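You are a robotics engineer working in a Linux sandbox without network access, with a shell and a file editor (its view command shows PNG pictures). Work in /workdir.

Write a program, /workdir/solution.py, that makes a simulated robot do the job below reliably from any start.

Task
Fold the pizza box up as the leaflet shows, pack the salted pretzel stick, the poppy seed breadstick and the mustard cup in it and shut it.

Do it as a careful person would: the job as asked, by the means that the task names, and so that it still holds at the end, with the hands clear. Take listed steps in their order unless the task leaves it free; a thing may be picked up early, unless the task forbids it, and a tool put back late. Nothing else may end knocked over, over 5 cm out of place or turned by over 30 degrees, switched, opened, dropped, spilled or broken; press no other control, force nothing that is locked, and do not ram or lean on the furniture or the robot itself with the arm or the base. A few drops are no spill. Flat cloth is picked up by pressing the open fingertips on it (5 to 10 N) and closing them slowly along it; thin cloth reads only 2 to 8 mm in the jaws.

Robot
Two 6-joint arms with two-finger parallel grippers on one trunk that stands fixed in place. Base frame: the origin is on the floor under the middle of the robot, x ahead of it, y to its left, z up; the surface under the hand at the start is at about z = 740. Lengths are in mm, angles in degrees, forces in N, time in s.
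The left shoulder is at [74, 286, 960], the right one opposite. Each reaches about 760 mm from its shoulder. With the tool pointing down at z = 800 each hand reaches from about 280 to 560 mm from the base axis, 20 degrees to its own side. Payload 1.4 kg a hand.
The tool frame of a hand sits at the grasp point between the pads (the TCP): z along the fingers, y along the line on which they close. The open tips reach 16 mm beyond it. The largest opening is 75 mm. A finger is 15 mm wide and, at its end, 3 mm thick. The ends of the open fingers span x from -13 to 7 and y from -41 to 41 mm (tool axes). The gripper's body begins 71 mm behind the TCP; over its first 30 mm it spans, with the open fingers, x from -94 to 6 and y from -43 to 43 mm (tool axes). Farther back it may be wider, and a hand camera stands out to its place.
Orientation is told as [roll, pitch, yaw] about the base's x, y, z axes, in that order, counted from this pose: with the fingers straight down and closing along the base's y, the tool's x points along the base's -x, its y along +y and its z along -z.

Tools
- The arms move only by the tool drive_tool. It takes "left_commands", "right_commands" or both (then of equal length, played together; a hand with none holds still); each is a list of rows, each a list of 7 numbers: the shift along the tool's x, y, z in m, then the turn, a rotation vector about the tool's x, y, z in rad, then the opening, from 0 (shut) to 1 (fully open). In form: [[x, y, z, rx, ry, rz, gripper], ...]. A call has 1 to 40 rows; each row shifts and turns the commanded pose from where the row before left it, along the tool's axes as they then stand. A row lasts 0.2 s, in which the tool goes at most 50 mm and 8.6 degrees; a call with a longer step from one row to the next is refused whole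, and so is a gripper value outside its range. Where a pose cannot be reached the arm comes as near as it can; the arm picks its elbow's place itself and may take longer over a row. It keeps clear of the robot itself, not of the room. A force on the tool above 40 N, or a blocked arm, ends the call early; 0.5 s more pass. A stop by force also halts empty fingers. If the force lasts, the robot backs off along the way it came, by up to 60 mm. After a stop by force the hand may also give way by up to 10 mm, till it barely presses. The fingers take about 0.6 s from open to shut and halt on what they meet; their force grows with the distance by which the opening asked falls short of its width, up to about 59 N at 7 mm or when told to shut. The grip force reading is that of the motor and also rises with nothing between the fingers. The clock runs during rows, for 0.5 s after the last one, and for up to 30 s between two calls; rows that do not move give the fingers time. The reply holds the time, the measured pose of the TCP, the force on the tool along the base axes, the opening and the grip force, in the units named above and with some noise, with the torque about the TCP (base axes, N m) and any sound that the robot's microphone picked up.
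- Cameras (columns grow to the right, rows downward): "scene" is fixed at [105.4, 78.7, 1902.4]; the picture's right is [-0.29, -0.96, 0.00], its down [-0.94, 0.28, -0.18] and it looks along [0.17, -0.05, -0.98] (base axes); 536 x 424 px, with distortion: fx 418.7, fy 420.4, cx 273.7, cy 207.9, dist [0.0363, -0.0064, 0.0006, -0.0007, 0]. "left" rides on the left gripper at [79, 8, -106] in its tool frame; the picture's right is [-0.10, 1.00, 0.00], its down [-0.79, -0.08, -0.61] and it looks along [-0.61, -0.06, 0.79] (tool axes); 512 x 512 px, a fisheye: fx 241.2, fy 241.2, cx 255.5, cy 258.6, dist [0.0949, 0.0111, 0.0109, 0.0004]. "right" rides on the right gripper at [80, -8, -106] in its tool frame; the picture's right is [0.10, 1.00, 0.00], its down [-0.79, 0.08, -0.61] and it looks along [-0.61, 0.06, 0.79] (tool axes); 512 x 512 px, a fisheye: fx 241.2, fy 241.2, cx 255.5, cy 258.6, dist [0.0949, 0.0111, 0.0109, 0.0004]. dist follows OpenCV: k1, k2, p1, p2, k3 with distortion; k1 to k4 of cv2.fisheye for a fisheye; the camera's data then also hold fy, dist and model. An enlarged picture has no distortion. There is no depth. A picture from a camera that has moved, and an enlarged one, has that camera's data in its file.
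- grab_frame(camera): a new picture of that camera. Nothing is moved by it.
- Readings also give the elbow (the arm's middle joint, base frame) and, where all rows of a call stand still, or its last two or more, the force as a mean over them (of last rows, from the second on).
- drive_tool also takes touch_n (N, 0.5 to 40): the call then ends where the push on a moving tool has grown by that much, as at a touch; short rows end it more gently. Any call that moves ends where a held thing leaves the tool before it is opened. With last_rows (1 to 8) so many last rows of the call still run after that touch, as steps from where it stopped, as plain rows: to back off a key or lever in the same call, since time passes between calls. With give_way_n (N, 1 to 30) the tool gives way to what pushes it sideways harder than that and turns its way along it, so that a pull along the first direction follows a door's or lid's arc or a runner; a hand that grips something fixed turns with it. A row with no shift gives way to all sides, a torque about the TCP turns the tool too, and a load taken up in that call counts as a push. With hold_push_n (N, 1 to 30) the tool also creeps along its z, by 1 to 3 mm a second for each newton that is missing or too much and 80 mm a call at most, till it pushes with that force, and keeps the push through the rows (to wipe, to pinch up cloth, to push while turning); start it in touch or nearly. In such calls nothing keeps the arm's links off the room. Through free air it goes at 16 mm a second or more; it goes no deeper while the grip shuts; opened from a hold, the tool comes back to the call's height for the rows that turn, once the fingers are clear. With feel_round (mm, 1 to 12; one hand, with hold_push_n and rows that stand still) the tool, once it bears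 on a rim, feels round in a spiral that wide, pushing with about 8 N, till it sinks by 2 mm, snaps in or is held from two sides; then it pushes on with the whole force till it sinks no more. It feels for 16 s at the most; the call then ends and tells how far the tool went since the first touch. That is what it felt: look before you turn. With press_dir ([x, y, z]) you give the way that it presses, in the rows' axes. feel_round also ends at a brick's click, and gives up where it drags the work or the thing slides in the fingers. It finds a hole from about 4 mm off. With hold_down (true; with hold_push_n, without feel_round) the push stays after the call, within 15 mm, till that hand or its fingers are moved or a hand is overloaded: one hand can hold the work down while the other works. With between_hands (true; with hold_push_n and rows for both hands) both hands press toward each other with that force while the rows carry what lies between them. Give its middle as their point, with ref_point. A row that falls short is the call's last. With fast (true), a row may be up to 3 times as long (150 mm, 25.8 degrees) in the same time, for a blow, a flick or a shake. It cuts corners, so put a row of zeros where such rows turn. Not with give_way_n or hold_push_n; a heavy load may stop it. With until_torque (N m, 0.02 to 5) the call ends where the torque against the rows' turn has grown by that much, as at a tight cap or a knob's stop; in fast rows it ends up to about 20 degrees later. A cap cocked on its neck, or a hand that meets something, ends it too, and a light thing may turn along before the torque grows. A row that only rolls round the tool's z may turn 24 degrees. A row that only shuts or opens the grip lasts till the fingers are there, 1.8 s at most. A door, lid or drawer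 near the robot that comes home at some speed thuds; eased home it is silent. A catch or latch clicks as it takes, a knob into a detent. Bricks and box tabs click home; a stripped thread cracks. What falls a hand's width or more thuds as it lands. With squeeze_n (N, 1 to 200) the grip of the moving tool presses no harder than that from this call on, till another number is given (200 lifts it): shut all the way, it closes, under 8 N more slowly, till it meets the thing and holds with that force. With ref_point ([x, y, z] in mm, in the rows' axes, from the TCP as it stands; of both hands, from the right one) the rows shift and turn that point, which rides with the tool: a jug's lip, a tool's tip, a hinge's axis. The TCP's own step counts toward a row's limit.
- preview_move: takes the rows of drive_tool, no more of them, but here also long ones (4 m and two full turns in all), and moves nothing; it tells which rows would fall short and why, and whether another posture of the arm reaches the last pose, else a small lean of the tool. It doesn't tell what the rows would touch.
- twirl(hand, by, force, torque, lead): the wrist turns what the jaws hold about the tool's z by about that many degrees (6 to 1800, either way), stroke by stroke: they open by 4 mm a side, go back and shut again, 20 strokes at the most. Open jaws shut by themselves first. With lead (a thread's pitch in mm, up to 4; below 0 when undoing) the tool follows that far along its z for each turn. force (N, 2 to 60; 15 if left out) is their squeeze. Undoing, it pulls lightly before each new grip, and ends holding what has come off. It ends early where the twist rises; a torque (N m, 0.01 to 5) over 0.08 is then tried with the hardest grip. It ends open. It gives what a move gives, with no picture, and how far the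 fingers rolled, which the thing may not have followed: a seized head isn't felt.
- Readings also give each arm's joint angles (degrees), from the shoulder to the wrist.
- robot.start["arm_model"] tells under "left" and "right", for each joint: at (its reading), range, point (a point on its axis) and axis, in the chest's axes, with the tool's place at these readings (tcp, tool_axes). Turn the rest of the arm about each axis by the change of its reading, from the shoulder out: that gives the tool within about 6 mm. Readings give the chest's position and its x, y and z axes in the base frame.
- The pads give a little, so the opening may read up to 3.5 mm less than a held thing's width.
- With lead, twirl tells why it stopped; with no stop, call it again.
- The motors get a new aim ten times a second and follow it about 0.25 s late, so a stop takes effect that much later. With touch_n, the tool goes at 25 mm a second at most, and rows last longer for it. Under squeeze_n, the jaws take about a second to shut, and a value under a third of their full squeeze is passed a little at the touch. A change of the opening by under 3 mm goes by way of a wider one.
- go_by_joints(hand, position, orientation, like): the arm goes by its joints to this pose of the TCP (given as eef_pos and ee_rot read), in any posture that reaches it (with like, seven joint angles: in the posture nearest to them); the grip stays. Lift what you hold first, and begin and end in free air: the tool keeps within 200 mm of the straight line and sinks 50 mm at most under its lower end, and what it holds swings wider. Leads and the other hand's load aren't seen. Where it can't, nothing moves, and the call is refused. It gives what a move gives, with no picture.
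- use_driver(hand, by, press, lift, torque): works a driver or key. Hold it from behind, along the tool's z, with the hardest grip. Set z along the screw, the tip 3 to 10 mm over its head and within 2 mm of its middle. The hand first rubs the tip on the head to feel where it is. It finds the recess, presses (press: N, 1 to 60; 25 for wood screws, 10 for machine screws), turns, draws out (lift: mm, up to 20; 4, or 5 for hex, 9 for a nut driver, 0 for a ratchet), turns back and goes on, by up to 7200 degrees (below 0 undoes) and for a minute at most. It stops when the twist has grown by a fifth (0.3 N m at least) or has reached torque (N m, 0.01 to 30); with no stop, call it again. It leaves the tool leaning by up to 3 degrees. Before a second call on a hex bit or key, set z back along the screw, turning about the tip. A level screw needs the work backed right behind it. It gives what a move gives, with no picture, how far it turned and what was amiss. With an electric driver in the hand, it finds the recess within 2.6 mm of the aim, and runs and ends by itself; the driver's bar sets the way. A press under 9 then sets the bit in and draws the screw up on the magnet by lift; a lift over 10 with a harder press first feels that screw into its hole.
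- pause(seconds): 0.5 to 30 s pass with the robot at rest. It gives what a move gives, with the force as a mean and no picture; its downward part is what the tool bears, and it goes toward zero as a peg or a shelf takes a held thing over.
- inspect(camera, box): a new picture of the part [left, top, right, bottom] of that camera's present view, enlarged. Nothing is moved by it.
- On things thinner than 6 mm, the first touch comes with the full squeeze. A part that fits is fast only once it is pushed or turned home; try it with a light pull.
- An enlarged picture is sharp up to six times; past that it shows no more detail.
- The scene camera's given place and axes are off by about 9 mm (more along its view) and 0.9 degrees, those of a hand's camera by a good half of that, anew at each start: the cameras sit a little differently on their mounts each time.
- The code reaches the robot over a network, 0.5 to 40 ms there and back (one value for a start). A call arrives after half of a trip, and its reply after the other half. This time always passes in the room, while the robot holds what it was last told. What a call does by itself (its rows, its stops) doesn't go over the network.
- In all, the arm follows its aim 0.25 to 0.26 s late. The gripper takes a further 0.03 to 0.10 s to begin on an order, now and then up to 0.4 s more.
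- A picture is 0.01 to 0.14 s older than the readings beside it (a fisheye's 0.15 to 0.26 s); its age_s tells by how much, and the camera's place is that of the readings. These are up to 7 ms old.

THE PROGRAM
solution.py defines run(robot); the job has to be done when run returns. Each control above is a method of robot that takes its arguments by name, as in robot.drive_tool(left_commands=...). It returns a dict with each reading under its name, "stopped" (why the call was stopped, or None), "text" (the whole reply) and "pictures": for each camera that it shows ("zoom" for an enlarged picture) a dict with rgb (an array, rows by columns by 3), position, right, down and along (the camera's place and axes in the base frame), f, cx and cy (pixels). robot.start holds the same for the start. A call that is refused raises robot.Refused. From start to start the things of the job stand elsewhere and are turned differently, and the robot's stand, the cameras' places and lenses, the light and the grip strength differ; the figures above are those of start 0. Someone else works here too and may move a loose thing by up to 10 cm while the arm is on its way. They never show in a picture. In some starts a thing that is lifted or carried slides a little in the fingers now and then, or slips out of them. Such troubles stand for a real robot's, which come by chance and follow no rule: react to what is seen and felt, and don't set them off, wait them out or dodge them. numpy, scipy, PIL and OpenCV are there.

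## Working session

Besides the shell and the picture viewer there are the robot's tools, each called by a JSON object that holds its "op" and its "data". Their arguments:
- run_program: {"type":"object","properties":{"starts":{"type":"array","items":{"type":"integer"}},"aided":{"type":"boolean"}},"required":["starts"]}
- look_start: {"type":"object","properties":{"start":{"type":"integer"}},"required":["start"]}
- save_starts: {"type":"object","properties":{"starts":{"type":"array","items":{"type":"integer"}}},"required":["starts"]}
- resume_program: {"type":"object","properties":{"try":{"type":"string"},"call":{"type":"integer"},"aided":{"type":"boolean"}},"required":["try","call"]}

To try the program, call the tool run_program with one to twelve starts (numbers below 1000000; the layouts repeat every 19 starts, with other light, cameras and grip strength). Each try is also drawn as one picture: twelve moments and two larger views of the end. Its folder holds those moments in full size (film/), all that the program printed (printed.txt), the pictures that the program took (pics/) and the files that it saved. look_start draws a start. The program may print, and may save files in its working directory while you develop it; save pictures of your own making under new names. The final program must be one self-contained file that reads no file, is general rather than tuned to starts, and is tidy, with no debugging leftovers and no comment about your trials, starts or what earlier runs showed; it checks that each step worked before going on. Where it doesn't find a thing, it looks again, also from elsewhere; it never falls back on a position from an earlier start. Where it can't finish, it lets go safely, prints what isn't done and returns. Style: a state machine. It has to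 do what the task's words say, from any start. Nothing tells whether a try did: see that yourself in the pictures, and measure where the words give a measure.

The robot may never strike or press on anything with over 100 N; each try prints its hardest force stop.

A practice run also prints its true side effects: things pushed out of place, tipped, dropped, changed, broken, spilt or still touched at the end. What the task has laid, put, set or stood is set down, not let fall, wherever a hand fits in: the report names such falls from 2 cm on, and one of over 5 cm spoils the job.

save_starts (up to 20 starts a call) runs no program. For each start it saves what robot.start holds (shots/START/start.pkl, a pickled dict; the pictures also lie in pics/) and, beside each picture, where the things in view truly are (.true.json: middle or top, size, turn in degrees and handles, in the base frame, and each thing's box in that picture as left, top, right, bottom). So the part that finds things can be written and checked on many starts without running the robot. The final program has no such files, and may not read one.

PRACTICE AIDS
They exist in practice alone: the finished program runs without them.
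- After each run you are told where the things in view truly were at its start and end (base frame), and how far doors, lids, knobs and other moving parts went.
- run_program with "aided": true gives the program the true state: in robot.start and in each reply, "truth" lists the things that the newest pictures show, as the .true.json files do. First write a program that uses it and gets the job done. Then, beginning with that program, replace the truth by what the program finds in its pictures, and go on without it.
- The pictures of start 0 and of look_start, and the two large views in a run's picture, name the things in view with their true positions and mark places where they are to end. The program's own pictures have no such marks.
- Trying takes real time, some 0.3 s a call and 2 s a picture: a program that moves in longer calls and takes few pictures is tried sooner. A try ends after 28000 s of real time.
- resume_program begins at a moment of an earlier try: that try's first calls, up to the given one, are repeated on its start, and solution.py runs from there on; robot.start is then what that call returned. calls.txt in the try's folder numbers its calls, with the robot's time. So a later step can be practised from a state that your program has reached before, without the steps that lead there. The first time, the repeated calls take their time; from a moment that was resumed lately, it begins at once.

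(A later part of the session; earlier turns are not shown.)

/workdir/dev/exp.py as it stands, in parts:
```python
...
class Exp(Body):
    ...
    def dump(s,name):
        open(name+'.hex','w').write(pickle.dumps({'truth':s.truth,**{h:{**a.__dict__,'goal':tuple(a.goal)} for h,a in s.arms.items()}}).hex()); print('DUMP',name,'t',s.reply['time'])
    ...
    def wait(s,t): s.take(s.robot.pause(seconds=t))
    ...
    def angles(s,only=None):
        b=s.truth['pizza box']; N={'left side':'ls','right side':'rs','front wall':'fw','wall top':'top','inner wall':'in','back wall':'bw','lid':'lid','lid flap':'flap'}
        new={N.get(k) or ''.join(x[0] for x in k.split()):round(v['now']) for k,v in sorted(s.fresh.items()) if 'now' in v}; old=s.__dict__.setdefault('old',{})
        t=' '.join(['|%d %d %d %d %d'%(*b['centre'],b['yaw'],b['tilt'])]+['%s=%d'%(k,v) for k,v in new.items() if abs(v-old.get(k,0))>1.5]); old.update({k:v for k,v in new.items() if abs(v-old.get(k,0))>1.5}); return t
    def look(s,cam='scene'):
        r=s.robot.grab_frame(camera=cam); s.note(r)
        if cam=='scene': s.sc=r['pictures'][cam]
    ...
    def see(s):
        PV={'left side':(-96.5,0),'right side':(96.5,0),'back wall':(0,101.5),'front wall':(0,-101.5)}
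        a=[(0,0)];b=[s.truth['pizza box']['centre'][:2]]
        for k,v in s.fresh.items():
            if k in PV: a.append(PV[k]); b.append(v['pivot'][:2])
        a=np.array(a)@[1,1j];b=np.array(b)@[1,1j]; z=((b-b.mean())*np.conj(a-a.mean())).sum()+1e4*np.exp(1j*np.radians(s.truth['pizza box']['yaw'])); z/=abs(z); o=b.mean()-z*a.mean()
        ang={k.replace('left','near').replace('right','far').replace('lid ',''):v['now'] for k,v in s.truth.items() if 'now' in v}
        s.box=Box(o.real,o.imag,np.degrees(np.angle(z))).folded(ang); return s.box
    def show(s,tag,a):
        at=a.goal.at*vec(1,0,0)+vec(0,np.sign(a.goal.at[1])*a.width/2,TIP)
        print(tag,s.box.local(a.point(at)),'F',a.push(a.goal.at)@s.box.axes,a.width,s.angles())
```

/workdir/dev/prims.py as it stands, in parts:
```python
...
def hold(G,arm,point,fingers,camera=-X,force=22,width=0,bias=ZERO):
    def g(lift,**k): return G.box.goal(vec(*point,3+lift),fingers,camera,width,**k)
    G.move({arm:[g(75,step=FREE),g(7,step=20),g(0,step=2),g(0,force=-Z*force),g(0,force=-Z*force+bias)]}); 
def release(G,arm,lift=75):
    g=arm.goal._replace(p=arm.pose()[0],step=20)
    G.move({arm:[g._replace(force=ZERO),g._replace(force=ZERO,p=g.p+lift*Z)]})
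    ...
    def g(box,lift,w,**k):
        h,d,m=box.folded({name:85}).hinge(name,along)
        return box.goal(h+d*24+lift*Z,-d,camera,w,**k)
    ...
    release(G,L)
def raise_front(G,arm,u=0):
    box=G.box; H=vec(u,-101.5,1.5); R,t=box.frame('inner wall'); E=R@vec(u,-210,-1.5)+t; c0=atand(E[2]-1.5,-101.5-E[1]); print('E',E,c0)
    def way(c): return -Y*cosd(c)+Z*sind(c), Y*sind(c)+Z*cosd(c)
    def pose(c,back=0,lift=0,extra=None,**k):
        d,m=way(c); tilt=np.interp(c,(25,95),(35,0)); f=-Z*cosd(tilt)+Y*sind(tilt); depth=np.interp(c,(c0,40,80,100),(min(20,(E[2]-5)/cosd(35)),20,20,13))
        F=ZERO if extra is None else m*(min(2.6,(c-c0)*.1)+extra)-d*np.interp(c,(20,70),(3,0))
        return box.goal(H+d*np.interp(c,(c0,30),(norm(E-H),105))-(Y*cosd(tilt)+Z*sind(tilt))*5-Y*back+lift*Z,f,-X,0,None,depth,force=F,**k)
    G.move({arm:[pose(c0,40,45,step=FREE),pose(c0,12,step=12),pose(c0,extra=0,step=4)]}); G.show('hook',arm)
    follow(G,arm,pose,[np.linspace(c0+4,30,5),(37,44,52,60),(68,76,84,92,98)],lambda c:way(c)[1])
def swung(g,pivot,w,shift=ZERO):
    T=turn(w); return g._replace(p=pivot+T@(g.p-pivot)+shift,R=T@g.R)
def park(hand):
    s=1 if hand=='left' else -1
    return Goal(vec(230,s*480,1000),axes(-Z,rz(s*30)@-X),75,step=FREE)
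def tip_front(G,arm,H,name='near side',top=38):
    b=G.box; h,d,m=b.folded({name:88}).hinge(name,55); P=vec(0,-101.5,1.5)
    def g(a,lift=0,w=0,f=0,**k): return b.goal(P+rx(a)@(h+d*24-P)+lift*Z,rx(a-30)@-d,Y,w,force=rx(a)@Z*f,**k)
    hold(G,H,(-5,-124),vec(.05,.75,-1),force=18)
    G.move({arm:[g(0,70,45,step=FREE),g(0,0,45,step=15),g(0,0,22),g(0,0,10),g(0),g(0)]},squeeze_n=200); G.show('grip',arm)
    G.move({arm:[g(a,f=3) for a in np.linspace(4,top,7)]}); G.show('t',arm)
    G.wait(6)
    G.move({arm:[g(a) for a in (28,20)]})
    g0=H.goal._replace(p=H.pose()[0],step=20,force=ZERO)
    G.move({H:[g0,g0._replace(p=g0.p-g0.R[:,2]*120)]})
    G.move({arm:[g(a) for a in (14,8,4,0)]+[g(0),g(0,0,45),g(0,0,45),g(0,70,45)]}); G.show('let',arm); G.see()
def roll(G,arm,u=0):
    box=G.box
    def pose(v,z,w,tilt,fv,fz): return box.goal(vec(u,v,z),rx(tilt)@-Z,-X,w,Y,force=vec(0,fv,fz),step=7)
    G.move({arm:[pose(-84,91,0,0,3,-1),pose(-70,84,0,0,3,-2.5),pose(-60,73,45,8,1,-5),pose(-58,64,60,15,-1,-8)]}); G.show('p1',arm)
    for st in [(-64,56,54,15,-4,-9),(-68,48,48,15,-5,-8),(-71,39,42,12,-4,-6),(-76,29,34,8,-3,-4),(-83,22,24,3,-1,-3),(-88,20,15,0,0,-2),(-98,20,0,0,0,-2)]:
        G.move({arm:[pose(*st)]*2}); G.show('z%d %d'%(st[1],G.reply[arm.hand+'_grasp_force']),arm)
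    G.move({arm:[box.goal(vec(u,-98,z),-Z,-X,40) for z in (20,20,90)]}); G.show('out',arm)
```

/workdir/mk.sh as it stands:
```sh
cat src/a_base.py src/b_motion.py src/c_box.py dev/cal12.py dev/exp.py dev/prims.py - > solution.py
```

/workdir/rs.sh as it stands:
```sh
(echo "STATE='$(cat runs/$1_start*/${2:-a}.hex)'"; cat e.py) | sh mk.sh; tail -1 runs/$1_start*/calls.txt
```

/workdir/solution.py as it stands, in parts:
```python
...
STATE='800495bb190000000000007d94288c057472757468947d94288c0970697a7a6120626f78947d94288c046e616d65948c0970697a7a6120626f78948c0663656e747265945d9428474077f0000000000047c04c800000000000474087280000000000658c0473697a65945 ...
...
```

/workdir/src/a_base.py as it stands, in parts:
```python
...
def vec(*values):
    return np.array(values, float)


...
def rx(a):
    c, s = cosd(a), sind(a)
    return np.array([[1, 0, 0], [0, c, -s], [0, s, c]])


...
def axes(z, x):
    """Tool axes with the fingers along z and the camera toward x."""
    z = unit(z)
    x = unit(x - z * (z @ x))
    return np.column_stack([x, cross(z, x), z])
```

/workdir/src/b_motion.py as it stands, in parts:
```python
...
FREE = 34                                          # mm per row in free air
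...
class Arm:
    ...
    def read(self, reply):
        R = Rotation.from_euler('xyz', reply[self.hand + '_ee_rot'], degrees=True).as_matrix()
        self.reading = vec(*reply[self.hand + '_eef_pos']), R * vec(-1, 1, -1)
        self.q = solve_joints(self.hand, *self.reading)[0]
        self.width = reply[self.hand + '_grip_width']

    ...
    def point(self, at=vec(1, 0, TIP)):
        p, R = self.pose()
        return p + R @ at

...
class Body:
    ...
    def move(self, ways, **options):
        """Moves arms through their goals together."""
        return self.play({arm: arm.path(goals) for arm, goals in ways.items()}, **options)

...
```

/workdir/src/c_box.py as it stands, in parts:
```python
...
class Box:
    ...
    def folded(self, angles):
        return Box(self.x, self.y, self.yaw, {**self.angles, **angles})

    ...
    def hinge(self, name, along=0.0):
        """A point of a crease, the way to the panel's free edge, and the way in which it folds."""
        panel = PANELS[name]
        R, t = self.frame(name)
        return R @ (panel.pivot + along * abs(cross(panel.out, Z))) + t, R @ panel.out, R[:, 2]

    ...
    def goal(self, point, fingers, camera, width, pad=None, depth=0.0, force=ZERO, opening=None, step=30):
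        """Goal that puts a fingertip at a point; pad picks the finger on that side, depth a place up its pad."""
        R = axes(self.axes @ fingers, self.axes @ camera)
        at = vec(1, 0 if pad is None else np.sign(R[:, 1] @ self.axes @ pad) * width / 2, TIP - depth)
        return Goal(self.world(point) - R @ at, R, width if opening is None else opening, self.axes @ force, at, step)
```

```bash
cd /workdir; python3 - <<'E'
s=open('dev/prims.py').read()
i=s.index('def raise_front'); j=s.index('def swung'); s=s[:i]+s[j:]
s=s[:s.index('def roll')]+'''def raise_front(G,arm,u=0):
    box=G.box; c0=box.angles['front wall']
    def wall(fw,roll): return box.folded({'front wall':fw,'wall top':roll*.75,'inner wall':roll*.25}).hinge('inner wall',u)
    def fork(c,back=0,lift=0,f=0,**k):
        h,d,m=wall(c,0); z=rx(90-max(c,50))@-Z
        return box.goal(h+d*50.4-m*1.5-Y*back+lift*Z,z+.1*X,-X,36,-Y,22,force=f*(m*min(2.6,(c-c0)*.1)-d*np.interp(c,(20,50),(2.5,0))),**k)
    def grip(fw,roll,f=0,w=0,out=0):
        h,d,m=wall(fw,roll); return box.goal(h+d*(28+out),-d+.1*X,-X,w,force=rx(-fw)@Z*f,step=12)
    G.move({arm:[fork(c0,45,45,step=FREE),fork(c0,14,step=12),fork(c0,f=1,step=4)]+[fork(c,f=1) for c in np.linspace(c0+4,52,6)]}); G.show('fork',arm)
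    G.move({arm:[grip(52,6,2.4,w) for w in (24,12,0,0,0)]},squeeze_n=200); G.show('grip',arm)
    G.move({arm:[grip(c,12,2) for c in (60,68,76,84,88)]}); G.show('up',arm)
    G.wait(3)
    for fw,roll in ((60,50),(35,85),(20,110)): G.move({arm:[grip(fw,roll,-4.5)]}); G.show('roll%d'%roll,arm)
    G.wait(6)
    G.move({arm:[grip(30,90,-2),grip(40,68),grip(40,68,w=40),grip(40,68,w=40),grip(40,68,w=40,out=40)]}); G.show('let',arm); G.see()
def roll(G,arm,u=0):
    box=G.box
    def pose(v,z,w,tilt,fv,fz): return box.goal(vec(u,v,z),rx(tilt)@-Z,-X,w,Y,force=vec(0,fv,fz),step=9)
    G.move({arm:[pose(-150,115,56,10,0,0)._replace(step=30),pose(-150,82,56,10,0,0)._replace(step=30)]})
    for st in [(-105,82,56,10,.5,0),(-80,74,56,10,1,-1.5),(-68,60,56,12,.5,-3),(-66,48,52,15,-1,-5),(-69,39,44,12,-1,-5),(-75,29,36,8,-1,-4),(-82,22,26,3,0,-3),(-88,20,15,0,0,-2),(-98,20,0,0,0,-2)]:
        G.move({arm:[pose(*st)]}); G.show('z%d %d'%(st[1],G.reply[arm.hand+'_grasp_force']),arm)
    G.move({arm:[box.goal(vec(u,-98,z),-Z,-X,40) for z in (20,20,90)]}); G.show('out',arm)
'''
open('dev/prims.py','w').write(s)
E
cat > e.py <<'E'
def run(robot):
    G=Exp(robot,STATE); R=G.R; L=G.L
    release(G,L,30); hold(G,L,(-10,75),vec(.1,-.7,-1),force=18)
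    raise_front(G,R); G.dump('c')
    roll(G,R)
    G.look('right'); G.dump('a')
E
grep -n "194.8" runs/056_start12/calls.txt; sh rs.sh 056 b
```

```text
147:147 194.8 s drive_tool
148:148 194.8 s grab_frame
183 216.7 s grab_frame
```

{"op": "resume_program", "data": {"try": "056_start12", "call": 148, "aided": true}}

```text
start 12: the program ran to its end; ended at 240 s after 43 calls; force stops 0; side effects: snack box is still touched; snack box inner is still touched; picture: runs/059_start12/film.png
truly, at the start (base frame, mm): pizza box middle [417.0, -61.0, 741.0], turned 6.0 degrees; salted pretzel stick middle [316.0, -386.0, 766.0], turned 55.0 degrees; pizza box inside top [417.0, -59.0, 743.0], turned 6.0 degrees; poppy seed breadstick middle [372.0, -429.0, 766.0], turned 50.0 degrees; mustard cup middle [230.0, 421.0, 755.0], turned 170.0 degrees; pizza box left front ear middle [309.0, -200.0, 741.0], turned to -0.0 degrees (shut 90.0, open 0.0); pizza box inner wall middle [436.0, -245.0, 741.0], turned to 0.0 degrees (shut 90.0, open 0.0); pizza box wall top middle [433.0, -217.0, 741.0], turned to -0.0 degrees (shut 90.0, open 0.0); pizza box front wall middle [430.0, -188.0, 741.0], turned to -0.0 degrees (shut 90.0, open 0.0); white serving board middle [344.0, -408.0, 746.0], turned -37.0 degrees; pizza box lid flap middle [381.0, 304.0, 741.0], turned to 0.0 degrees (shut 90.0, open 0.0); pizza box left side middle [296.0, -73.0, 741.0], turned to 0.0 degrees (shut 90.0, open 0.0); pizza box left lid wing middle [281.0, 179.0, 741.0], turned to 0.0 degrees (shut 90.0, open 0.0); pizza box right front ear middle [551.0, -176.0, 741.0], turned to -0.0 degrees (shut 90.0, open 0.0); pizza box lid middle [393.0, 187.0, 741.0], turned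 to 0.0 degrees (shut 90.0, open 0.0); pizza box left back ear middle [283.0, 53.0, 741.0], turned to 0.0 degrees (shut 90.0, open 0.0)
truly, at the end (base frame, mm): pizza box middle [383.0, -57.0, 741.0], turned 0.0 degrees; salted pretzel stick middle [316.0, -386.0, 766.0], turned 55.0 degrees; pizza box inside top [383.0, -56.0, 743.0], turned 0.0 degrees; poppy seed breadstick middle [372.0, -429.0, 766.0], turned 50.0 degrees; mustard cup middle [230.0, 421.0, 755.0], turned 170.0 degrees; pizza box inner wall middle [383.0, -185.0, 811.0], turned to 57.9 degrees (shut 90.0, open 0.0); pizza box back wall middle [382.0, 70.0, 742.0], turned to 0.2 degrees (shut 90.0, open 0.0); pizza box left back ear middle [309.0, 45.0, 771.0], turned to 80.2 degrees (shut 90.0, open 0.0); pizza box wall top middle [383.0, -192.0, 785.0], turned to 1.4 degrees (shut 90.0, open 0.0); pizza box right back ear middle [454.0, 43.0, 771.0], turned to 86.3 degrees (shut 90.0, open 0.0); pizza box front wall middle [383.0, -175.0, 762.0], turned to 52.0 degrees (shut 90.0, open 0.0); pizza box right front ear middle [454.0, -156.0, 771.0], turned to 88.2 degrees (shut 90.0, open 0.0); pizza box left front ear middle [311.0, -160.0, 772.0], turned to 81.5 degrees (shut 90.0, open 0.0); pizza box left side middle [282.0, -58.0, 767.0], turned to 80.1 degrees (shut 90.0, open 0.0); pizza box right side middle [483.0, -57.0, 767.0], turned to 82.3 degrees (shut 90.0, open 0.0); pizza box lid middle [381.0, 192.0, 742.0], turned to -0.2 degrees (shut 90.0, open 0.0)
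truly, parts that move: pizza box left front ear turns from 90 (shut) to 0 (open) degrees: -0 at the start, -0 to 102.9 on the way, 81.5 at the end; pizza box inner wall turns from 90 (shut) to 0 (open) degrees: 0 at the start, 0 to 101.5 on the way, 57.9 at the end; pizza box wall top turns from 90 (shut) to 0 (open) degrees: -0 at the start, -0 to 15 on the way, 1.4 at the end; pizza box front wall turns from 90 (shut) to 0 (open) degrees: -0 at the start, -0 to 92.6 on the way, 52 at the end; pizza box lid flap turns from 90 (shut) to 0 (open) degrees: 0 at the start, 0 to 0 on the way, 0 at the end; pizza box left side turns from 90 (shut) to 0 (open) degrees: 0 at the start, 0 to 87.9 on the way, 80.1 at the end; pizza box left lid wing turns from 90 (shut) to 0 (open) degrees: 0 at the start, 0 to 0.1 on the way, 0.1 at the end; pizza box right front ear turns from 90 (shut) to 0 (open) degrees: -0 at the start, -0 to 103.6 on the way, 88.2 at the end
fork [  -1.3 -154.3   68.8] F [0.2 1.8 1.4] 36.3 |382 -58 741 0 0 fw=51 in=4 lbe=80 lfe=81 ls=80 rbe=86 rfe=87 rs=77 top=5
grip [  -1.4 -149.9   72.6] F [0.  1.5 1.4] 2.1 |382 -58 741 0 0 fw=56 in=0 top=1
up [ -1.2 -96.2  87.1] F [0.1 1.7 0. ] 2.1 |383 -58 741 0 0 fw=90 in=4 lfe=90 ls=78 rfe=90 top=6
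roll50 [  -1.1 -119.3   80. ] F [ 0.2 -3.3 -2.2] 2.3 |383 -58 741 0 0 fw=62 in=33 lfe=82 rfe=88 top=15
roll85 [  -1.  -134.4   61.3] F [-0.1 -1.  -2.3] 2.3 |383 -58 741 0 0 fw=36 in=71 top=13
roll110 [  -0.9 -136.3   46.9] F [-0.1  0.1 -3.1] 2.1 |383 -58 741 0 0 fw=22 in=97 top=11
let [  -0.  -118.1  107.6] F [ 0.2 -0.5 -1.3] 40.1 |383 -58 741 0 0 fw=41 in=56 top=1
DUMP c t 225.3
z82 0 [   0.4 -103.7   83. ] F [ 0.   0.4 -0.5] 55.7 |383 -58 741 0 0 fw=64 in=65
z74 0 [  0.1 -77.9  73.6] F [ 0.1  0.5 -1.1] 55.7 |383 -58 741 0 0 fw=79 in=74 lfe=87 top=4
z60 0 [ -0.6 -67.   61.8] F [ 0.1  0.4 -3.5] 55.9 |383 -58 741 0 0 fw=86 in=84 lfe=94 rfe=95 top=6
z48 1 [  0.6 -62.   57.3] F [ 0.3 -0.6 -8.5] 52.1 |383 -58 741 0 0 fw=93 lfe=103 rfe=104 rs=79
z39 1 [ -0.2 -60.   56.9] F [  0.5  -0.2 -12.4] 44.5 |383 -58 741 0 0 in=86 ls=80
z29 12 [ -0.6 -60.9  55.7] F [  0.7  -0.  -15.8] 38.8 |383 -57 741 0 0 in=91
z22 13 [ -0.  -70.4  56.2] F [  0.6   1.2 -18.8] 28.3 |383 -57 741 0 0 rfe=102 rs=81
z20 49 [ -0.  -72.5  55.1] F [  0.3   0.7 -18.7] 26.0 |383 -57 741 0 0 in=99 lfe=101 ls=82 top=2
z20 43 [  0.2 -87.   54. ] F [  0.5   0.  -18.5] 23.9 |383 -57 741 0 0 in=101 rfe=100
out [   0.5 -100.3   92.1] F [-0.1  0.6 -1.5] 39.7 |383 -57 741 0 0 fw=53 in=58 lfe=82 ls=80 rfe=88
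DUMP a t 240.1
```

```bash
cd /workdir; python3 - <<'E'
s=open('dev/prims.py').read()
s=s.replace("'wall top':roll*.75,'inner wall':roll*.25","'wall top':roll*.88,'inner wall':roll*.12")
s=s.replace("box.goal(h+d*(28+out),","box.goal(h+d*(out-6.5),")
s=s.replace("G.move({arm:[grip(52,6,2.4,w) for w in (24,12,0,0,0)]},squeeze_n=200)","G.move({arm:[grip(52,6,2.4,w,o) for w,o in ((24,30),(14,20),(12,10),(12,0),(12,0),(12,0),(0,0),(0,0),(0,0))]},squeeze_n=200)")
s=s.replace("grip(40,68,w=40,out=40)","grip(40,68,w=40,out=75)")
s=s.replace("(20,110))","(22,106))")
s=s.replace("[(-105,82,56,10,.5,0),(-80,74,56,10,1,-1.5),(-68,60,56,12,.5,-3),(-66,48,52,15,-1,-5),(-69,39,44,12,-1,-5),(-75,29,36,8,-1,-4)","[(-105,80,56,10,.5,0),(-80,70,56,10,.5,-1.5),(-69,56,56,12,-.5,-3.5),(-66,48,52,15,-1.5,-5),(-67,39,46,12,-2,-6),(-73,29,38,8,-1,-4)")
s=s.replace("pose(-150,82,56","pose(-150,79,56")
open('dev/prims.py','w').write(s)
E
sh rs.sh 056 b
```

```text
183 216.7 s grab_frame
```

{"op": "resume_program", "data": {"try": "056_start12", "call": 148, "aided": true}}

```text
start 12: the program ran to its end; ended at 242 s after 43 calls; force stops 0; side effects: snack box is still touched; snack box inner is still touched; picture: runs/060_start12/film.png
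truly, at the start (base frame, mm): pizza box middle [417.0, -61.0, 741.0], turned 6.0 degrees; salted pretzel stick middle [316.0, -386.0, 766.0], turned 55.0 degrees; pizza box inside top [417.0, -59.0, 743.0], turned 6.0 degrees; poppy seed breadstick middle [372.0, -429.0, 766.0], turned 50.0 degrees; mustard cup middle [230.0, 421.0, 755.0], turned 170.0 degrees; pizza box left front ear middle [309.0, -200.0, 741.0], turned to -0.0 degrees (shut 90.0, open 0.0); pizza box inner wall middle [436.0, -245.0, 741.0], turned to 0.0 degrees (shut 90.0, open 0.0); pizza box wall top middle [433.0, -217.0, 741.0], turned to -0.0 degrees (shut 90.0, open 0.0); pizza box front wall middle [430.0, -188.0, 741.0], turned to -0.0 degrees (shut 90.0, open 0.0); white serving board middle [344.0, -408.0, 746.0], turned -37.0 degrees; pizza box lid flap middle [381.0, 304.0, 741.0], turned to 0.0 degrees (shut 90.0, open 0.0); pizza box left side middle [296.0, -73.0, 741.0], turned to 0.0 degrees (shut 90.0, open 0.0); pizza box left lid wing middle [281.0, 179.0, 741.0], turned to 0.0 degrees (shut 90.0, open 0.0); pizza box right front ear middle [551.0, -176.0, 741.0], turned to -0.0 degrees (shut 90.0, open 0.0); pizza box lid middle [393.0, 187.0, 741.0], turned to 0.0 degrees (shut 90.0, open 0.0); pizza box left back ear middle [283.0, 53.0, 741.0], turned to 0.0 degrees (shut 90.0, open 0.0)
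truly, at the end (base frame, mm): pizza box middle [383.0, -57.0, 741.0], turned 0.0 degrees; salted pretzel stick middle [316.0, -386.0, 766.0], turned 55.0 degrees; pizza box inside top [383.0, -56.0, 743.0], turned 0.0 degrees; poppy seed breadstick middle [372.0, -429.0, 766.0], turned 50.0 degrees; mustard cup middle [230.0, 421.0, 755.0], turned 170.0 degrees; pizza box inner wall middle [383.0, -183.0, 810.0], turned to 1.4 degrees (shut 90.0, open 0.0); pizza box back wall middle [382.0, 70.0, 742.0], turned to 0.2 degrees (shut 90.0, open 0.0); pizza box left back ear middle [309.0, 46.0, 771.0], turned to 80.2 degrees (shut 90.0, open 0.0); pizza box wall top middle [383.0, -192.0, 783.0], turned to 58.3 degrees (shut 90.0, open 0.0); pizza box right back ear middle [454.0, 43.0, 771.0], turned to 86.3 degrees (shut 90.0, open 0.0); pizza box front wall middle [383.0, -176.0, 761.0], turned to 48.0 degrees (shut 90.0, open 0.0); pizza box right front ear middle [454.0, -156.0, 771.0], turned to 88.3 degrees (shut 90.0, open 0.0); pizza box left front ear middle [310.0, -160.0, 772.0], turned to 81.3 degrees (shut 90.0, open 0.0); pizza box left side middle [282.0, -58.0, 767.0], turned to 80.1 degrees (shut 90.0, open 0.0); pizza box right side middle [482.0, -57.0, 767.0], turned to 82.3 degrees (shut 90.0, open 0.0); pizza box lid middle [382.0, 192.0, 742.0], turned to -0.2 degrees (shut 90.0, open 0.0)
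truly, parts that move: pizza box left front ear turns from 90 (shut) to 0 (open) degrees: -0 at the start, -0 to 114.4 on the way, 81.3 at the end; pizza box inner wall turns from 90 (shut) to 0 (open) degrees: 0 at the start, 0 to 12 on the way, 1.4 at the end; pizza box wall top turns from 90 (shut) to 0 (open) degrees: -0 at the start, -0 to 99.7 on the way, 58.3 at the end; pizza box front wall turns from 90 (shut) to 0 (open) degrees: -0 at the start, -0 to 90.9 on the way, 48 at the end; pizza box lid flap turns from 90 (shut) to 0 (open) degrees: 0 at the start, 0 to 0 on the way, 0 at the end; pizza box left side turns from 90 (shut) to 0 (open) degrees: 0 at the start, 0 to 91.4 on the way, 80.1 at the end; pizza box left lid wing turns from 90 (shut) to 0 (open) degrees: 0 at the start, 0 to 0 on the way, 0 at the end; pizza box right front ear turns from 90 (shut) to 0 (open) degrees: -0 at the start, -0 to 116.9 on the way, 88.3 at the end
fork [  -2.3 -154.1   68.7] F [0.3 1.7 1.5] 36.3 |382 -58 741 0 0 fw=51 in=4 lbe=80 lfe=81 ls=80 rbe=86 rfe=87 rs=77 top=5
grip [   0.6 -133.    43.1] F [0.  2.2 0.7] 2.3 |382 -58 741 0 0 fw=54 in=1 top=2
up [   0.5 -100.3   54. ] F [ 0.1  1.5 -0.4] 2.3 |383 -58 741 0 0 fw=91 lfe=92 ls=78 rfe=92 top=7
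roll50 [   0.8 -130.4   46.2] F [-0.1 -3.2 -1.8] 2.3 |383 -58 741 0 0 fw=57 in=6 lfe=81 rfe=88 top=48
roll85 [   0.4 -144.2   31.6] F [-0.  -2.2 -2.9] 2.3 |383 -58 741 0 0 fw=33 top=81
roll106 [   0.3 -148.    23.1] F [ 0.1 -1.7 -3.9] 2.3 |383 -58 741 0 0 fw=22 top=99
let [   1.1 -118.6  107.5] F [-0.1  0.  -0.5] 40.3 |382 -58 741 0 0 fw=35 in=1 top=58
DUMP c t 227.0
z80 0 [  -0.2 -102.8   80.3] F [0.1 0.1 0. ] 56.2 |382 -58 741 0 0 fw=61 top=65
z70 0 [ -0.  -81.   70.5] F [ 0.1  0.9 -2.3] 56.2 |382 -58 741 0 0 fw=73 in=3 lfe=91 rfe=91 top=76
z56 0 [  0.2 -68.1  61.8] F [ 0.1  0.  -5.8] 56.4 |382 -58 741 0 0 fw=84 in=6 lfe=108 ls=81 rfe=109 rs=81 top=78
z48 1 [  0.3 -63.5  52.3] F [-0.1 -1.3 -7. ] 52.2 |382 -58 741 0 0 fw=88 lfe=114 ls=90 rfe=117 rs=90 top=88
z39 1 [  0.2 -64.2  50.7] F [  0.3  -0.8 -11.6] 46.5 |382 -58 741 0 0 fw=85 in=8 lfe=112 rfe=115 rs=92 top=92
z29 11 [ -0.5 -64.6  50.2] F [  0.4   0.2 -13.6] 40.7 |382 -57 741 0 0 in=10 lfe=110
z22 24 [ -0.2 -73.3  51.4] F [  0.4   1.4 -17.2] 30.6 |383 -57 741 0 0 in=12 lfe=108 top=89
z20 47 [ -0.2 -73.5  51.5] F [  0.1   1.  -17.2] 30.0 |383 -57 741 0 0
z20 46 [ -0.2 -88.8  50.2] F [  0.3   0.2 -16.9] 30.0 |383 -57 741 0 0
out [  0.1 -99.4  91.6] F [-0.1  0.3 -0.9] 40.1 |383 -57 741 0 0 fw=48 in=1 lfe=82 ls=80 rfe=88 rs=82 top=58
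DUMP a t 242.3
```

```bash
cd /workdir; python3 - <<'E'
s=open('dev/prims.py').read()
s=s.replace("'wall top':roll*.88,'inner wall':roll*.12","'wall top':roll*.12,'inner wall':roll*.88")
s=s.replace("box.goal(h+d*(out-6.5),","box.goal(h+d*(out+26),")
s=s.replace("G.move({arm:[grip(52,6,2.4,w,o) for w,o in ((24,30),(14,20),(12,10),(12,0),(12,0),(12,0),(0,0),(0,0),(0,0))]},squeeze_n=200)","G.move({arm:[grip(52,6,2.4,w) for w in (24,12,0,0,0)]},squeeze_n=200)")
s=s.replace("grip(40,68,w=40,out=75)","grip(40,68,w=40,out=40)")
s=s[:s.index('def roll')]+'''def roll(G,arm,u=0):
    box=G.box
    def pose(v,z,w,tilt,fv,fz): return box.goal(vec(u,v,z),rx(tilt)@-Z,-X,w,Y,force=vec(0,fv+extra,fz),step=9)
    extra=0
    G.move({arm:[pose(-150,115,56,10,0,0)._replace(step=30),pose(-150,82,56,10,0,0)._replace(step=30)]})
    for st in [(-105,83,56,10,.5,0),(-78,76,56,10,.7,-1),(-64,69,56,10,1,-1.5),(-63,61,56,12,0,-2.5),(-63,54,54,15,-1.5,-4),(-64,47,52,15,-3,-5),(-67,39,46,12,-3,-5),(-73,29,38,8,-2,-4),(-82,22,26,3,-1,-3),(-88,20,15,0,0,-2),(-98,20,0,0,0,-2)]:
        for i in range(3):
            G.move({arm:[pose(*st)]}); g=arm.goal; e=(g.p+g.R@g.at-arm.point(g.at))@box.axes[:,1]; extra=np.clip(extra+.12*e,-2,2)
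            if abs(e)<2: break
        G.show('z%d %d %.1f'%(st[1],G.reply[arm.hand+'_grasp_force'],extra),arm)
    G.move({arm:[box.goal(vec(u,-98,z),-Z,-X,40) for z in (20,20,90)]}); G.show('out',arm)
'''
open('dev/prims.py','w').write(s)
E
cat > e.py <<'E'
def run(robot):
    G=Exp(robot,STATE); R=G.R; L=G.L
    roll(G,R)
    G.look('right'); G.dump('a')
E
grep -n "225.3" runs/059_start12/calls.txt; sh rs.sh 059 c
```

```text
168:168 225.3 s drive_tool
169:169 225.3 s preview_move
191 240.1 s grab_frame
```

{"op": "resume_program", "data": {"try": "059_start12", "call": 168, "aided": true}}

```text
start 12: the program ran to its end; ended at 249 s after 41 calls; force stops 0; side effects: snack box is still touched; picture: runs/061_start12/film.png
truly, at the start (base frame, mm): pizza box middle [417.0, -61.0, 741.0], turned 6.0 degrees; salted pretzel stick middle [316.0, -386.0, 766.0], turned 55.0 degrees; pizza box inside top [417.0, -59.0, 743.0], turned 6.0 degrees; poppy seed breadstick middle [372.0, -429.0, 766.0], turned 50.0 degrees; mustard cup middle [230.0, 421.0, 755.0], turned 170.0 degrees; pizza box left front ear middle [309.0, -200.0, 741.0], turned to -0.0 degrees (shut 90.0, open 0.0); pizza box inner wall middle [436.0, -245.0, 741.0], turned to 0.0 degrees (shut 90.0, open 0.0); pizza box wall top middle [433.0, -217.0, 741.0], turned to -0.0 degrees (shut 90.0, open 0.0); pizza box front wall middle [430.0, -188.0, 741.0], turned to -0.0 degrees (shut 90.0, open 0.0); white serving board middle [344.0, -408.0, 746.0], turned -37.0 degrees; pizza box lid flap middle [381.0, 304.0, 741.0], turned to 0.0 degrees (shut 90.0, open 0.0); pizza box left side middle [296.0, -73.0, 741.0], turned to 0.0 degrees (shut 90.0, open 0.0);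 pizza box left lid wing middle [281.0, 179.0, 741.0], turned to 0.0 degrees (shut 90.0, open 0.0); pizza box right front ear middle [551.0, -176.0, 741.0], turned to -0.0 degrees (shut 90.0, open 0.0); pizza box lid middle [393.0, 187.0, 741.0], turned to 0.0 degrees (shut 90.0, open 0.0); pizza box left back ear middle [283.0, 53.0, 741.0], turned to 0.0 degrees (shut 90.0, open 0.0)
truly, at the end (base frame, mm): pizza box middle [383.0, -57.0, 741.0], turned 0.0 degrees; salted pretzel stick middle [316.0, -386.0, 766.0], turned 55.0 degrees; pizza box inside top [383.0, -56.0, 743.0], turned 0.0 degrees; poppy seed breadstick middle [372.0, -429.0, 766.0], turned 50.0 degrees; mustard cup middle [230.0, 421.0, 755.0], turned 170.0 degrees; pizza box back wall middle [382.0, 70.0, 742.0], turned to 0.2 degrees (shut 90.0, open 0.0); pizza box inner wall middle [383.0, -173.0, 803.0], turned to 71.4 degrees (shut 90.0, open 0.0); pizza box left back ear middle [309.0, 45.0, 771.0], turned to 80.2 degrees (shut 90.0, open 0.0); pizza box wall top middle [383.0, -192.0, 785.0], turned to 18.6 degrees (shut 90.0, open 0.0); pizza box right back ear middle [454.0, 43.0, 771.0], turned to 86.3 degrees (shut 90.0, open 0.0); pizza box front wall middle [383.0, -175.0, 762.0], turned to 51.6 degrees (shut 90.0, open 0.0); pizza box right front ear middle [454.0, -156.0, 771.0], turned to 88.2 degrees (shut 90.0, open 0.0); pizza box left front ear middle [311.0, -160.0, 772.0], turned to 81.1 degrees (shut 90.0, open 0.0); pizza box left side middle [282.0, -58.0, 767.0], turned to 80.0 degrees (shut 90.0, open 0.0); pizza box right side middle [483.0, -57.0, 767.0], turned to 82.3 degrees (shut 90.0, open 0.0); pizza box lid middle [382.0, 192.0, 742.0], turned to -0.2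 degrees (shut 90.0, open 0.0)
truly, parts that move: pizza box left front ear turns from 90 (shut) to 0 (open) degrees: -0 at the start, -0 to 90.1 on the way, 81.1 at the end; pizza box inner wall turns from 90 (shut) to 0 (open) degrees: 0 at the start, 0 to 124.8 on the way, 71.4 at the end; pizza box wall top turns from 90 (shut) to 0 (open) degrees: -0 at the start, -0 to 43.2 on the way, 18.6 at the end; pizza box front wall turns from 90 (shut) to 0 (open) degrees: -0 at the start, -0 to 90.5 on the way, 51.6 at the end; pizza box lid flap turns from 90 (shut) to 0 (open) degrees: 0 at the start, 0 to 0 on the way, 0 at the end; pizza box left side turns from 90 (shut) to 0 (open) degrees: 0 at the start, 0 to 87 on the way, 80 at the end; pizza box left lid wing turns from 90 (shut) to 0 (open) degrees: 0 at the start, 0 to 0 on the way, 0 at the end; pizza box right front ear turns from 90 (shut) to 0 (open) degrees: -0 at the start, -0 to 90.3 on the way, 88.2 at the end
z83 0 -0.2 [   0.3 -103.1   83.9] F [ 0.1  0.3 -0.6] 55.9 |383 -58 741 0 0 fw=65 in=63 lbe=80 lfe=82 ls=77 rbe=86 rfe=88 rs=77 top=2
z76 0 -0.1 [  0.5 -79.5  74.7] F [ 0.   0.7 -1. ] 55.7 |383 -58 741 0 0 fw=78 in=72 lfe=86 top=4
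z69 0 -0.0 [  0.2 -64.6  68.1] F [ 0.   0.9 -1. ] 55.7 |383 -58 741 0 0 fw=89 in=74 lfe=90 rfe=90
z61 0 0.1 [  0.3 -64.5  63.7] F [ 0.2  0.7 -4.1] 55.9 |383 -58 741 0 0 in=81
z54 0 0.3 [  0.7 -64.4  59.5] F [-0.  -0.1 -7. ] 54.0 |383 -57 741 0 0 in=87
z47 2 0.4 [  1.  -64.5  56.1] F [ 0.1 -1.  -9.6] 52.1 |383 -58 741 0 0 in=92 ls=79 rs=79 top=6
z39 2 -0.5 [  0.6 -64.8  47.8] F [ 0.2 -2.4 -9.2] 46.4 |383 -58 741 0 0 in=101 top=9
z29 2 -2.0 [  0.7 -67.2  42.1] F [  0.2  -3.5 -10.1] 39.0 |383 -58 741 0 0 in=108 ls=82 rs=82 top=11
z22 8 -2.0 [  0.9 -76.2  37.4] F [  0.3  -2.8 -10.2] 26.8 |383 -58 741 0 0 in=117 ls=84 rs=84 top=17
z20 24 -2.0 [  0.7 -85.1  35.2] F [ 0.1 -1.5 -9.6] 17.9 |383 -58 741 0 0 in=121 ls=86 rs=86 top=31
z20 37 -2.0 [  0.8 -97.1  34.9] F [ 0.2 -1.7 -9.7] 11.2 |383 -58 741 0 0 in=125 top=43
out [  0.1 -95.5  91.2] F [ 0.1 -0.4 -0.5] 40.1 |383 -57 741 0 0 fw=52 in=72 lfe=81 ls=80 rfe=88 rs=82 top=19
DUMP a t 249.4
```

```bash
cd /workdir && python3 - <<'E'
s=open('dev/prims.py').read()
s=s.replace("(-63,61,56,12,0,-2.5),(-63,54,54,15,-1.5,-4),(-64,47,52,15,-3,-5),(-67,39,46,12,-3,-5),(-73,29,38,8,-2,-4),(-82,22,26,3,-1,-3),(-88,20,15,0,0,-2),(-98,20,0,0,0,-2)]",
"(-62,60,56,12,0,-6),(-62,52,54,12,-1.7,-9),(-63,42,46,10,-3,-9),(-68,33,38,6,-3,-8),(-75,26,30,3,-2,-6),(-83,20,21,0,-1,-4),(-86,12,17,0,0,-4),(-98,12,0,0,0,-3),(-98,12,0,0,0,-3),(-98,12,0,0,0,-15)]")
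s=s.replace("for z in (20,20,90)]}); G.show('out',arm)","for z in (12,12,12,90)]}); G.show('out',arm)")
open('dev/prims.py','w').write(s)
E
sh rs.sh 059 c
```

```text
191 240.1 s grab_frame
```

{"op": "resume_program", "data": {"try": "059_start12", "call": 168, "aided": true}}

```text
start 12: the program ran to its end; ended at 252 s after 45 calls; force stops 0; side effects: snack box is still touched; picture: runs/062_start12/film.png
truly, at the start (base frame, mm): pizza box middle [417.0, -61.0, 741.0], turned 6.0 degrees; salted pretzel stick middle [316.0, -386.0, 766.0], turned 55.0 degrees; pizza box inside top [417.0, -59.0, 743.0], turned 6.0 degrees; poppy seed breadstick middle [372.0, -429.0, 766.0], turned 50.0 degrees; mustard cup middle [230.0, 421.0, 755.0], turned 170.0 degrees; pizza box left front ear middle [309.0, -200.0, 741.0], turned to -0.0 degrees (shut 90.0, open 0.0); pizza box inner wall middle [436.0, -245.0, 741.0], turned to 0.0 degrees (shut 90.0, open 0.0); pizza box wall top middle [433.0, -217.0, 741.0], turned to -0.0 degrees (shut 90.0, open 0.0); pizza box front wall middle [430.0, -188.0, 741.0], turned to -0.0 degrees (shut 90.0, open 0.0); white serving board middle [344.0, -408.0, 746.0], turned -37.0 degrees; pizza box lid flap middle [381.0, 304.0, 741.0], turned to 0.0 degrees (shut 90.0, open 0.0); pizza box left side middle [296.0, -73.0, 741.0], turned to 0.0 degrees (shut 90.0, open 0.0); pizza box left lid wing middle [281.0, 179.0, 741.0], turned to 0.0 degrees (shut 90.0, open 0.0); pizza box right front ear middle [551.0, -176.0, 741.0], turned to -0.0 degrees (shut 90.0, open 0.0); pizza box lid middle [393.0, 187.0, 741.0], turned to 0.0 degrees (shut 90.0, open 0.0); pizza box left back ear middle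 [283.0, 53.0, 741.0], turned to 0.0 degrees (shut 90.0, open 0.0)
truly, at the end (base frame, mm): pizza box middle [383.0, -58.0, 741.0], turned 0.0 degrees; salted pretzel stick middle [316.0, -386.0, 766.0], turned 55.0 degrees; pizza box inside top [383.0, -56.0, 743.0], turned 0.0 degrees; poppy seed breadstick middle [372.0, -429.0, 766.0], turned 50.0 degrees; mustard cup middle [230.0, 421.0, 755.0], turned 170.0 degrees; pizza box back wall middle [382.0, 70.0, 741.0], turned to 0.1 degrees (shut 90.0, open 0.0); pizza box inner wall middle [383.0, -171.0, 801.0], turned to 73.0 degrees (shut 90.0, open 0.0); pizza box left back ear middle [309.0, 45.0, 771.0], turned to 80.1 degrees (shut 90.0, open 0.0); pizza box wall top middle [384.0, -192.0, 785.0], turned to 23.2 degrees (shut 90.0, open 0.0); pizza box right back ear middle [454.0, 43.0, 771.0], turned to 86.2 degrees (shut 90.0, open 0.0); pizza box front wall middle [383.0, -175.0, 762.0], turned to 51.8 degrees (shut 90.0, open 0.0); pizza box right front ear middle [454.0, -156.0, 771.0], turned to 88.2 degrees (shut 90.0, open 0.0); pizza box left front ear middle [311.0, -161.0, 772.0], turned to 81.0 degrees (shut 90.0, open 0.0); pizza box left side middle [282.0, -58.0, 767.0], turned to 80.0 degrees (shut 90.0, open 0.0); pizza box right side middle [483.0, -57.0, 767.0], turned to 82.3 degrees (shut 90.0, open 0.0); pizza box lid middle [381.0, 192.0, 742.0], turned to -0.1 degrees (shut 90.0, open 0.0)
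truly, parts that move: pizza box left front ear turns from 90 (shut) to 0 (open) degrees: -0 at the start, -0 to 91.2 on the way, 81 at the end; pizza box inner wall turns from 90 (shut) to 0 (open) degrees: 0 at the start, 0 to 125.1 on the way, 73 at the end; pizza box wall top turns from 90 (shut) to 0 (open) degrees: -0 at the start, -0 to 56 on the way, 23.2 at the end; pizza box front wall turns from 90 (shut) to 0 (open) degrees: -0 at the start, -0 to 90.6 on the way, 51.8 at the end; pizza box lid flap turns from 90 (shut) to 0 (open) degrees: 0 at the start, 0 to 0 on the way, 0 at the end; pizza box left side turns from 90 (shut) to 0 (open) degrees: 0 at the start, 0 to 87.5 on the way, 80 at the end; pizza box left lid wing turns from 90 (shut) to 0 (open) degrees: 0 at the start, 0 to 0 on the way, 0 at the end; pizza box right front ear turns from 90 (shut) to 0 (open) degrees: -0 at the start, -0 to 91.2 on the way, 88.2 at the end
z83 0 -0.2 [   0.2 -103.2   84.2] F [ 0.2  0.3 -0.6] 55.7 |383 -58 741 0 0 fw=65 in=63 lbe=80 lfe=82 ls=77 rbe=86 rfe=88 rs=77 top=2
z76 0 -0.1 [  0.5 -79.6  74.9] F [-0.1  0.6 -0.6] 55.7 |383 -58 741 0 0 fw=78 in=73 lfe=86 top=4
z69 0 -0.0 [  0.1 -64.7  68. ] F [ 0.1  1.  -1.3] 55.7 |383 -58 741 0 0 fw=89 in=75 lfe=90 rfe=90
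z60 0 0.6 [  0.5 -63.5  59.6] F [-0.   0.7 -6.1] 55.9 |383 -58 741 0 0 in=86
z52 1 0.8 [  1.1 -63.4  55.6] F [ -0.1  -0.3 -10.9] 54.3 |383 -58 741 0 0 in=92 ls=79 rs=79
z42 1 0.7 [ -0.  -62.2  49.5] F [  0.1  -1.3 -13. ] 46.5 |383 -58 741 0 0 fw=91 in=99 top=7
z33 1 -0.2 [  1.2 -66.7  42.1] F [  0.1  -2.3 -12.9] 37.8 |383 -58 741 0 0 in=107 ls=82 rs=82 top=12
z26 7 -1.3 [  0.9 -72.5  38.1] F [  0.2  -2.6 -11.7] 30.6 |383 -58 741 0 0 in=116 ls=84 rs=84
z20 11 -2.0 [  1.2 -81.3  36. ] F [  0.1  -2.3 -12.1] 22.0 |383 -58 741 0 0 in=121 ls=86 rs=86 top=23
z12 6 -2.0 [  0.8 -84.9  34.7] F [  0.3  -1.1 -15.1] 17.7 |383 -58 741 0 0 in=125 top=28
z12 37 -2.0 [  0.7 -96.9  34.4] F [  0.2  -1.5 -13.9] 11.8 |383 -58 741 0 0 top=42
z12 48 -2.0 [  0.7 -97.9  33.1] F [  0.2  -1.4 -13.3] 9.3 |383 -58 741 0 0 top=50
z12 49 -1.9 [  0.9 -98.5  32.8] F [  0.2  -1.4 -25.1] 8.2 |383 -58 741 0 0 in=123 ls=88 rs=88 top=56
out [ -0.  -92.7  91.7] F [ 0.1 -0.9 -0.6] 42.8 |383 -58 741 0 0 fw=52 in=73 lfe=81 ls=80 rfe=88 rs=82 top=23
DUMP a t 252.1
```

```bash
cd /workdir; cp dev/prims.py dev/prims_inner_first.py; python3 - <<'E'
s=open('dev/prims.py').read()
s=s[:s.index('def roll')]+'''def roll(G,arm,u=0):
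    box=G.box
    def outer(fw,w=75,tilt=53,f=0,back=0,**k):
        h,d,m=box.folded({'front wall':fw}).hinge('front wall',u); z=rx(tilt)@-Z
        return box.goal(h+d*41-m*1.5-z*back,z,-X,w,-Y,force=m*f+Y*extra,**k)
    def pose(v,z,w,tilt,fv,fz): return box.goal(vec(u,v,z),rx(tilt)@-Z,-X,w,Y,force=vec(0,fv+extra,fz),step=9)
    extra=0; c0=box.angles['front wall']
    G.move({arm:[outer(c0-9,back=110,step=FREE)._replace(p=outer(c0,back=100).p+50*Z),outer(c0-9,back=80),outer(c0-9,step=12)]+[outer(c,f=(c-c0)*.06) for c in np.linspace(c0,80,7)]}); G.show('o',arm)
    for st in [0,(-65,79,53,43,3,0),(-60,69,51,31,2.5,-1.5),(-58,58,49,18,1.5,-4),(-58,50,48,9,0,-8),(-61,42,46,6,-2,-10),(-66,33,40,4,-3,-9),(-73,25,32,2,-2,-6),(-81,19,23,0,-1,-4),(-87,16,16,0,0,-3),(-98,16,0,0,0,-3),(-98,16,0,0,0,-3)]:
        for i in range(3):
            G.move({arm:[pose(*st) if st else outer(88,f=3.2)]}); g=arm.goal; e=(g.p+g.R@g.at-arm.point(g.at))@box.axes[:,1]; extra=np.clip(extra+.12*e,-2,2)
            if abs(e)<2: break
        G.show('z%d %d %.1f'%(st and st[1],G.reply[arm.hand+'_grasp_force'],extra),arm)
    G.move({arm:[box.goal(vec(u,-98,z),-Z,-X,40) for z in (16,16,16,90)]}); G.show('out',arm)
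'''
s=s.replace("'wall top':roll*.12,'inner wall':roll*.88","'wall top':roll*.94,'inner wall':roll*.06")
s=s.replace("box.goal(h+d*(out+26),","box.goal(h+d*(out-6.5),")
s=s.replace("G.move({arm:[grip(52,6,2.4,w) for w in (24,12,0,0,0)]},squeeze_n=200)","G.move({arm:[grip(52,6,2.4,w,o) for w,o in ((24,30),(14,20),(12,10),(12,0),(12,0),(12,0),(0,0),(0,0),(0,0))]},squeeze_n=200)")
s=s.replace("grip(40,68,w=40,out=40)","grip(40,68,w=40,out=75)")
open('dev/prims.py','w').write(s)
E
grep -n "227.0" runs/060_start12/calls.txt; sh rs.sh 060 c
```

```text
168:168 227.0 s drive_tool
191 242.3 s grab_frame
```

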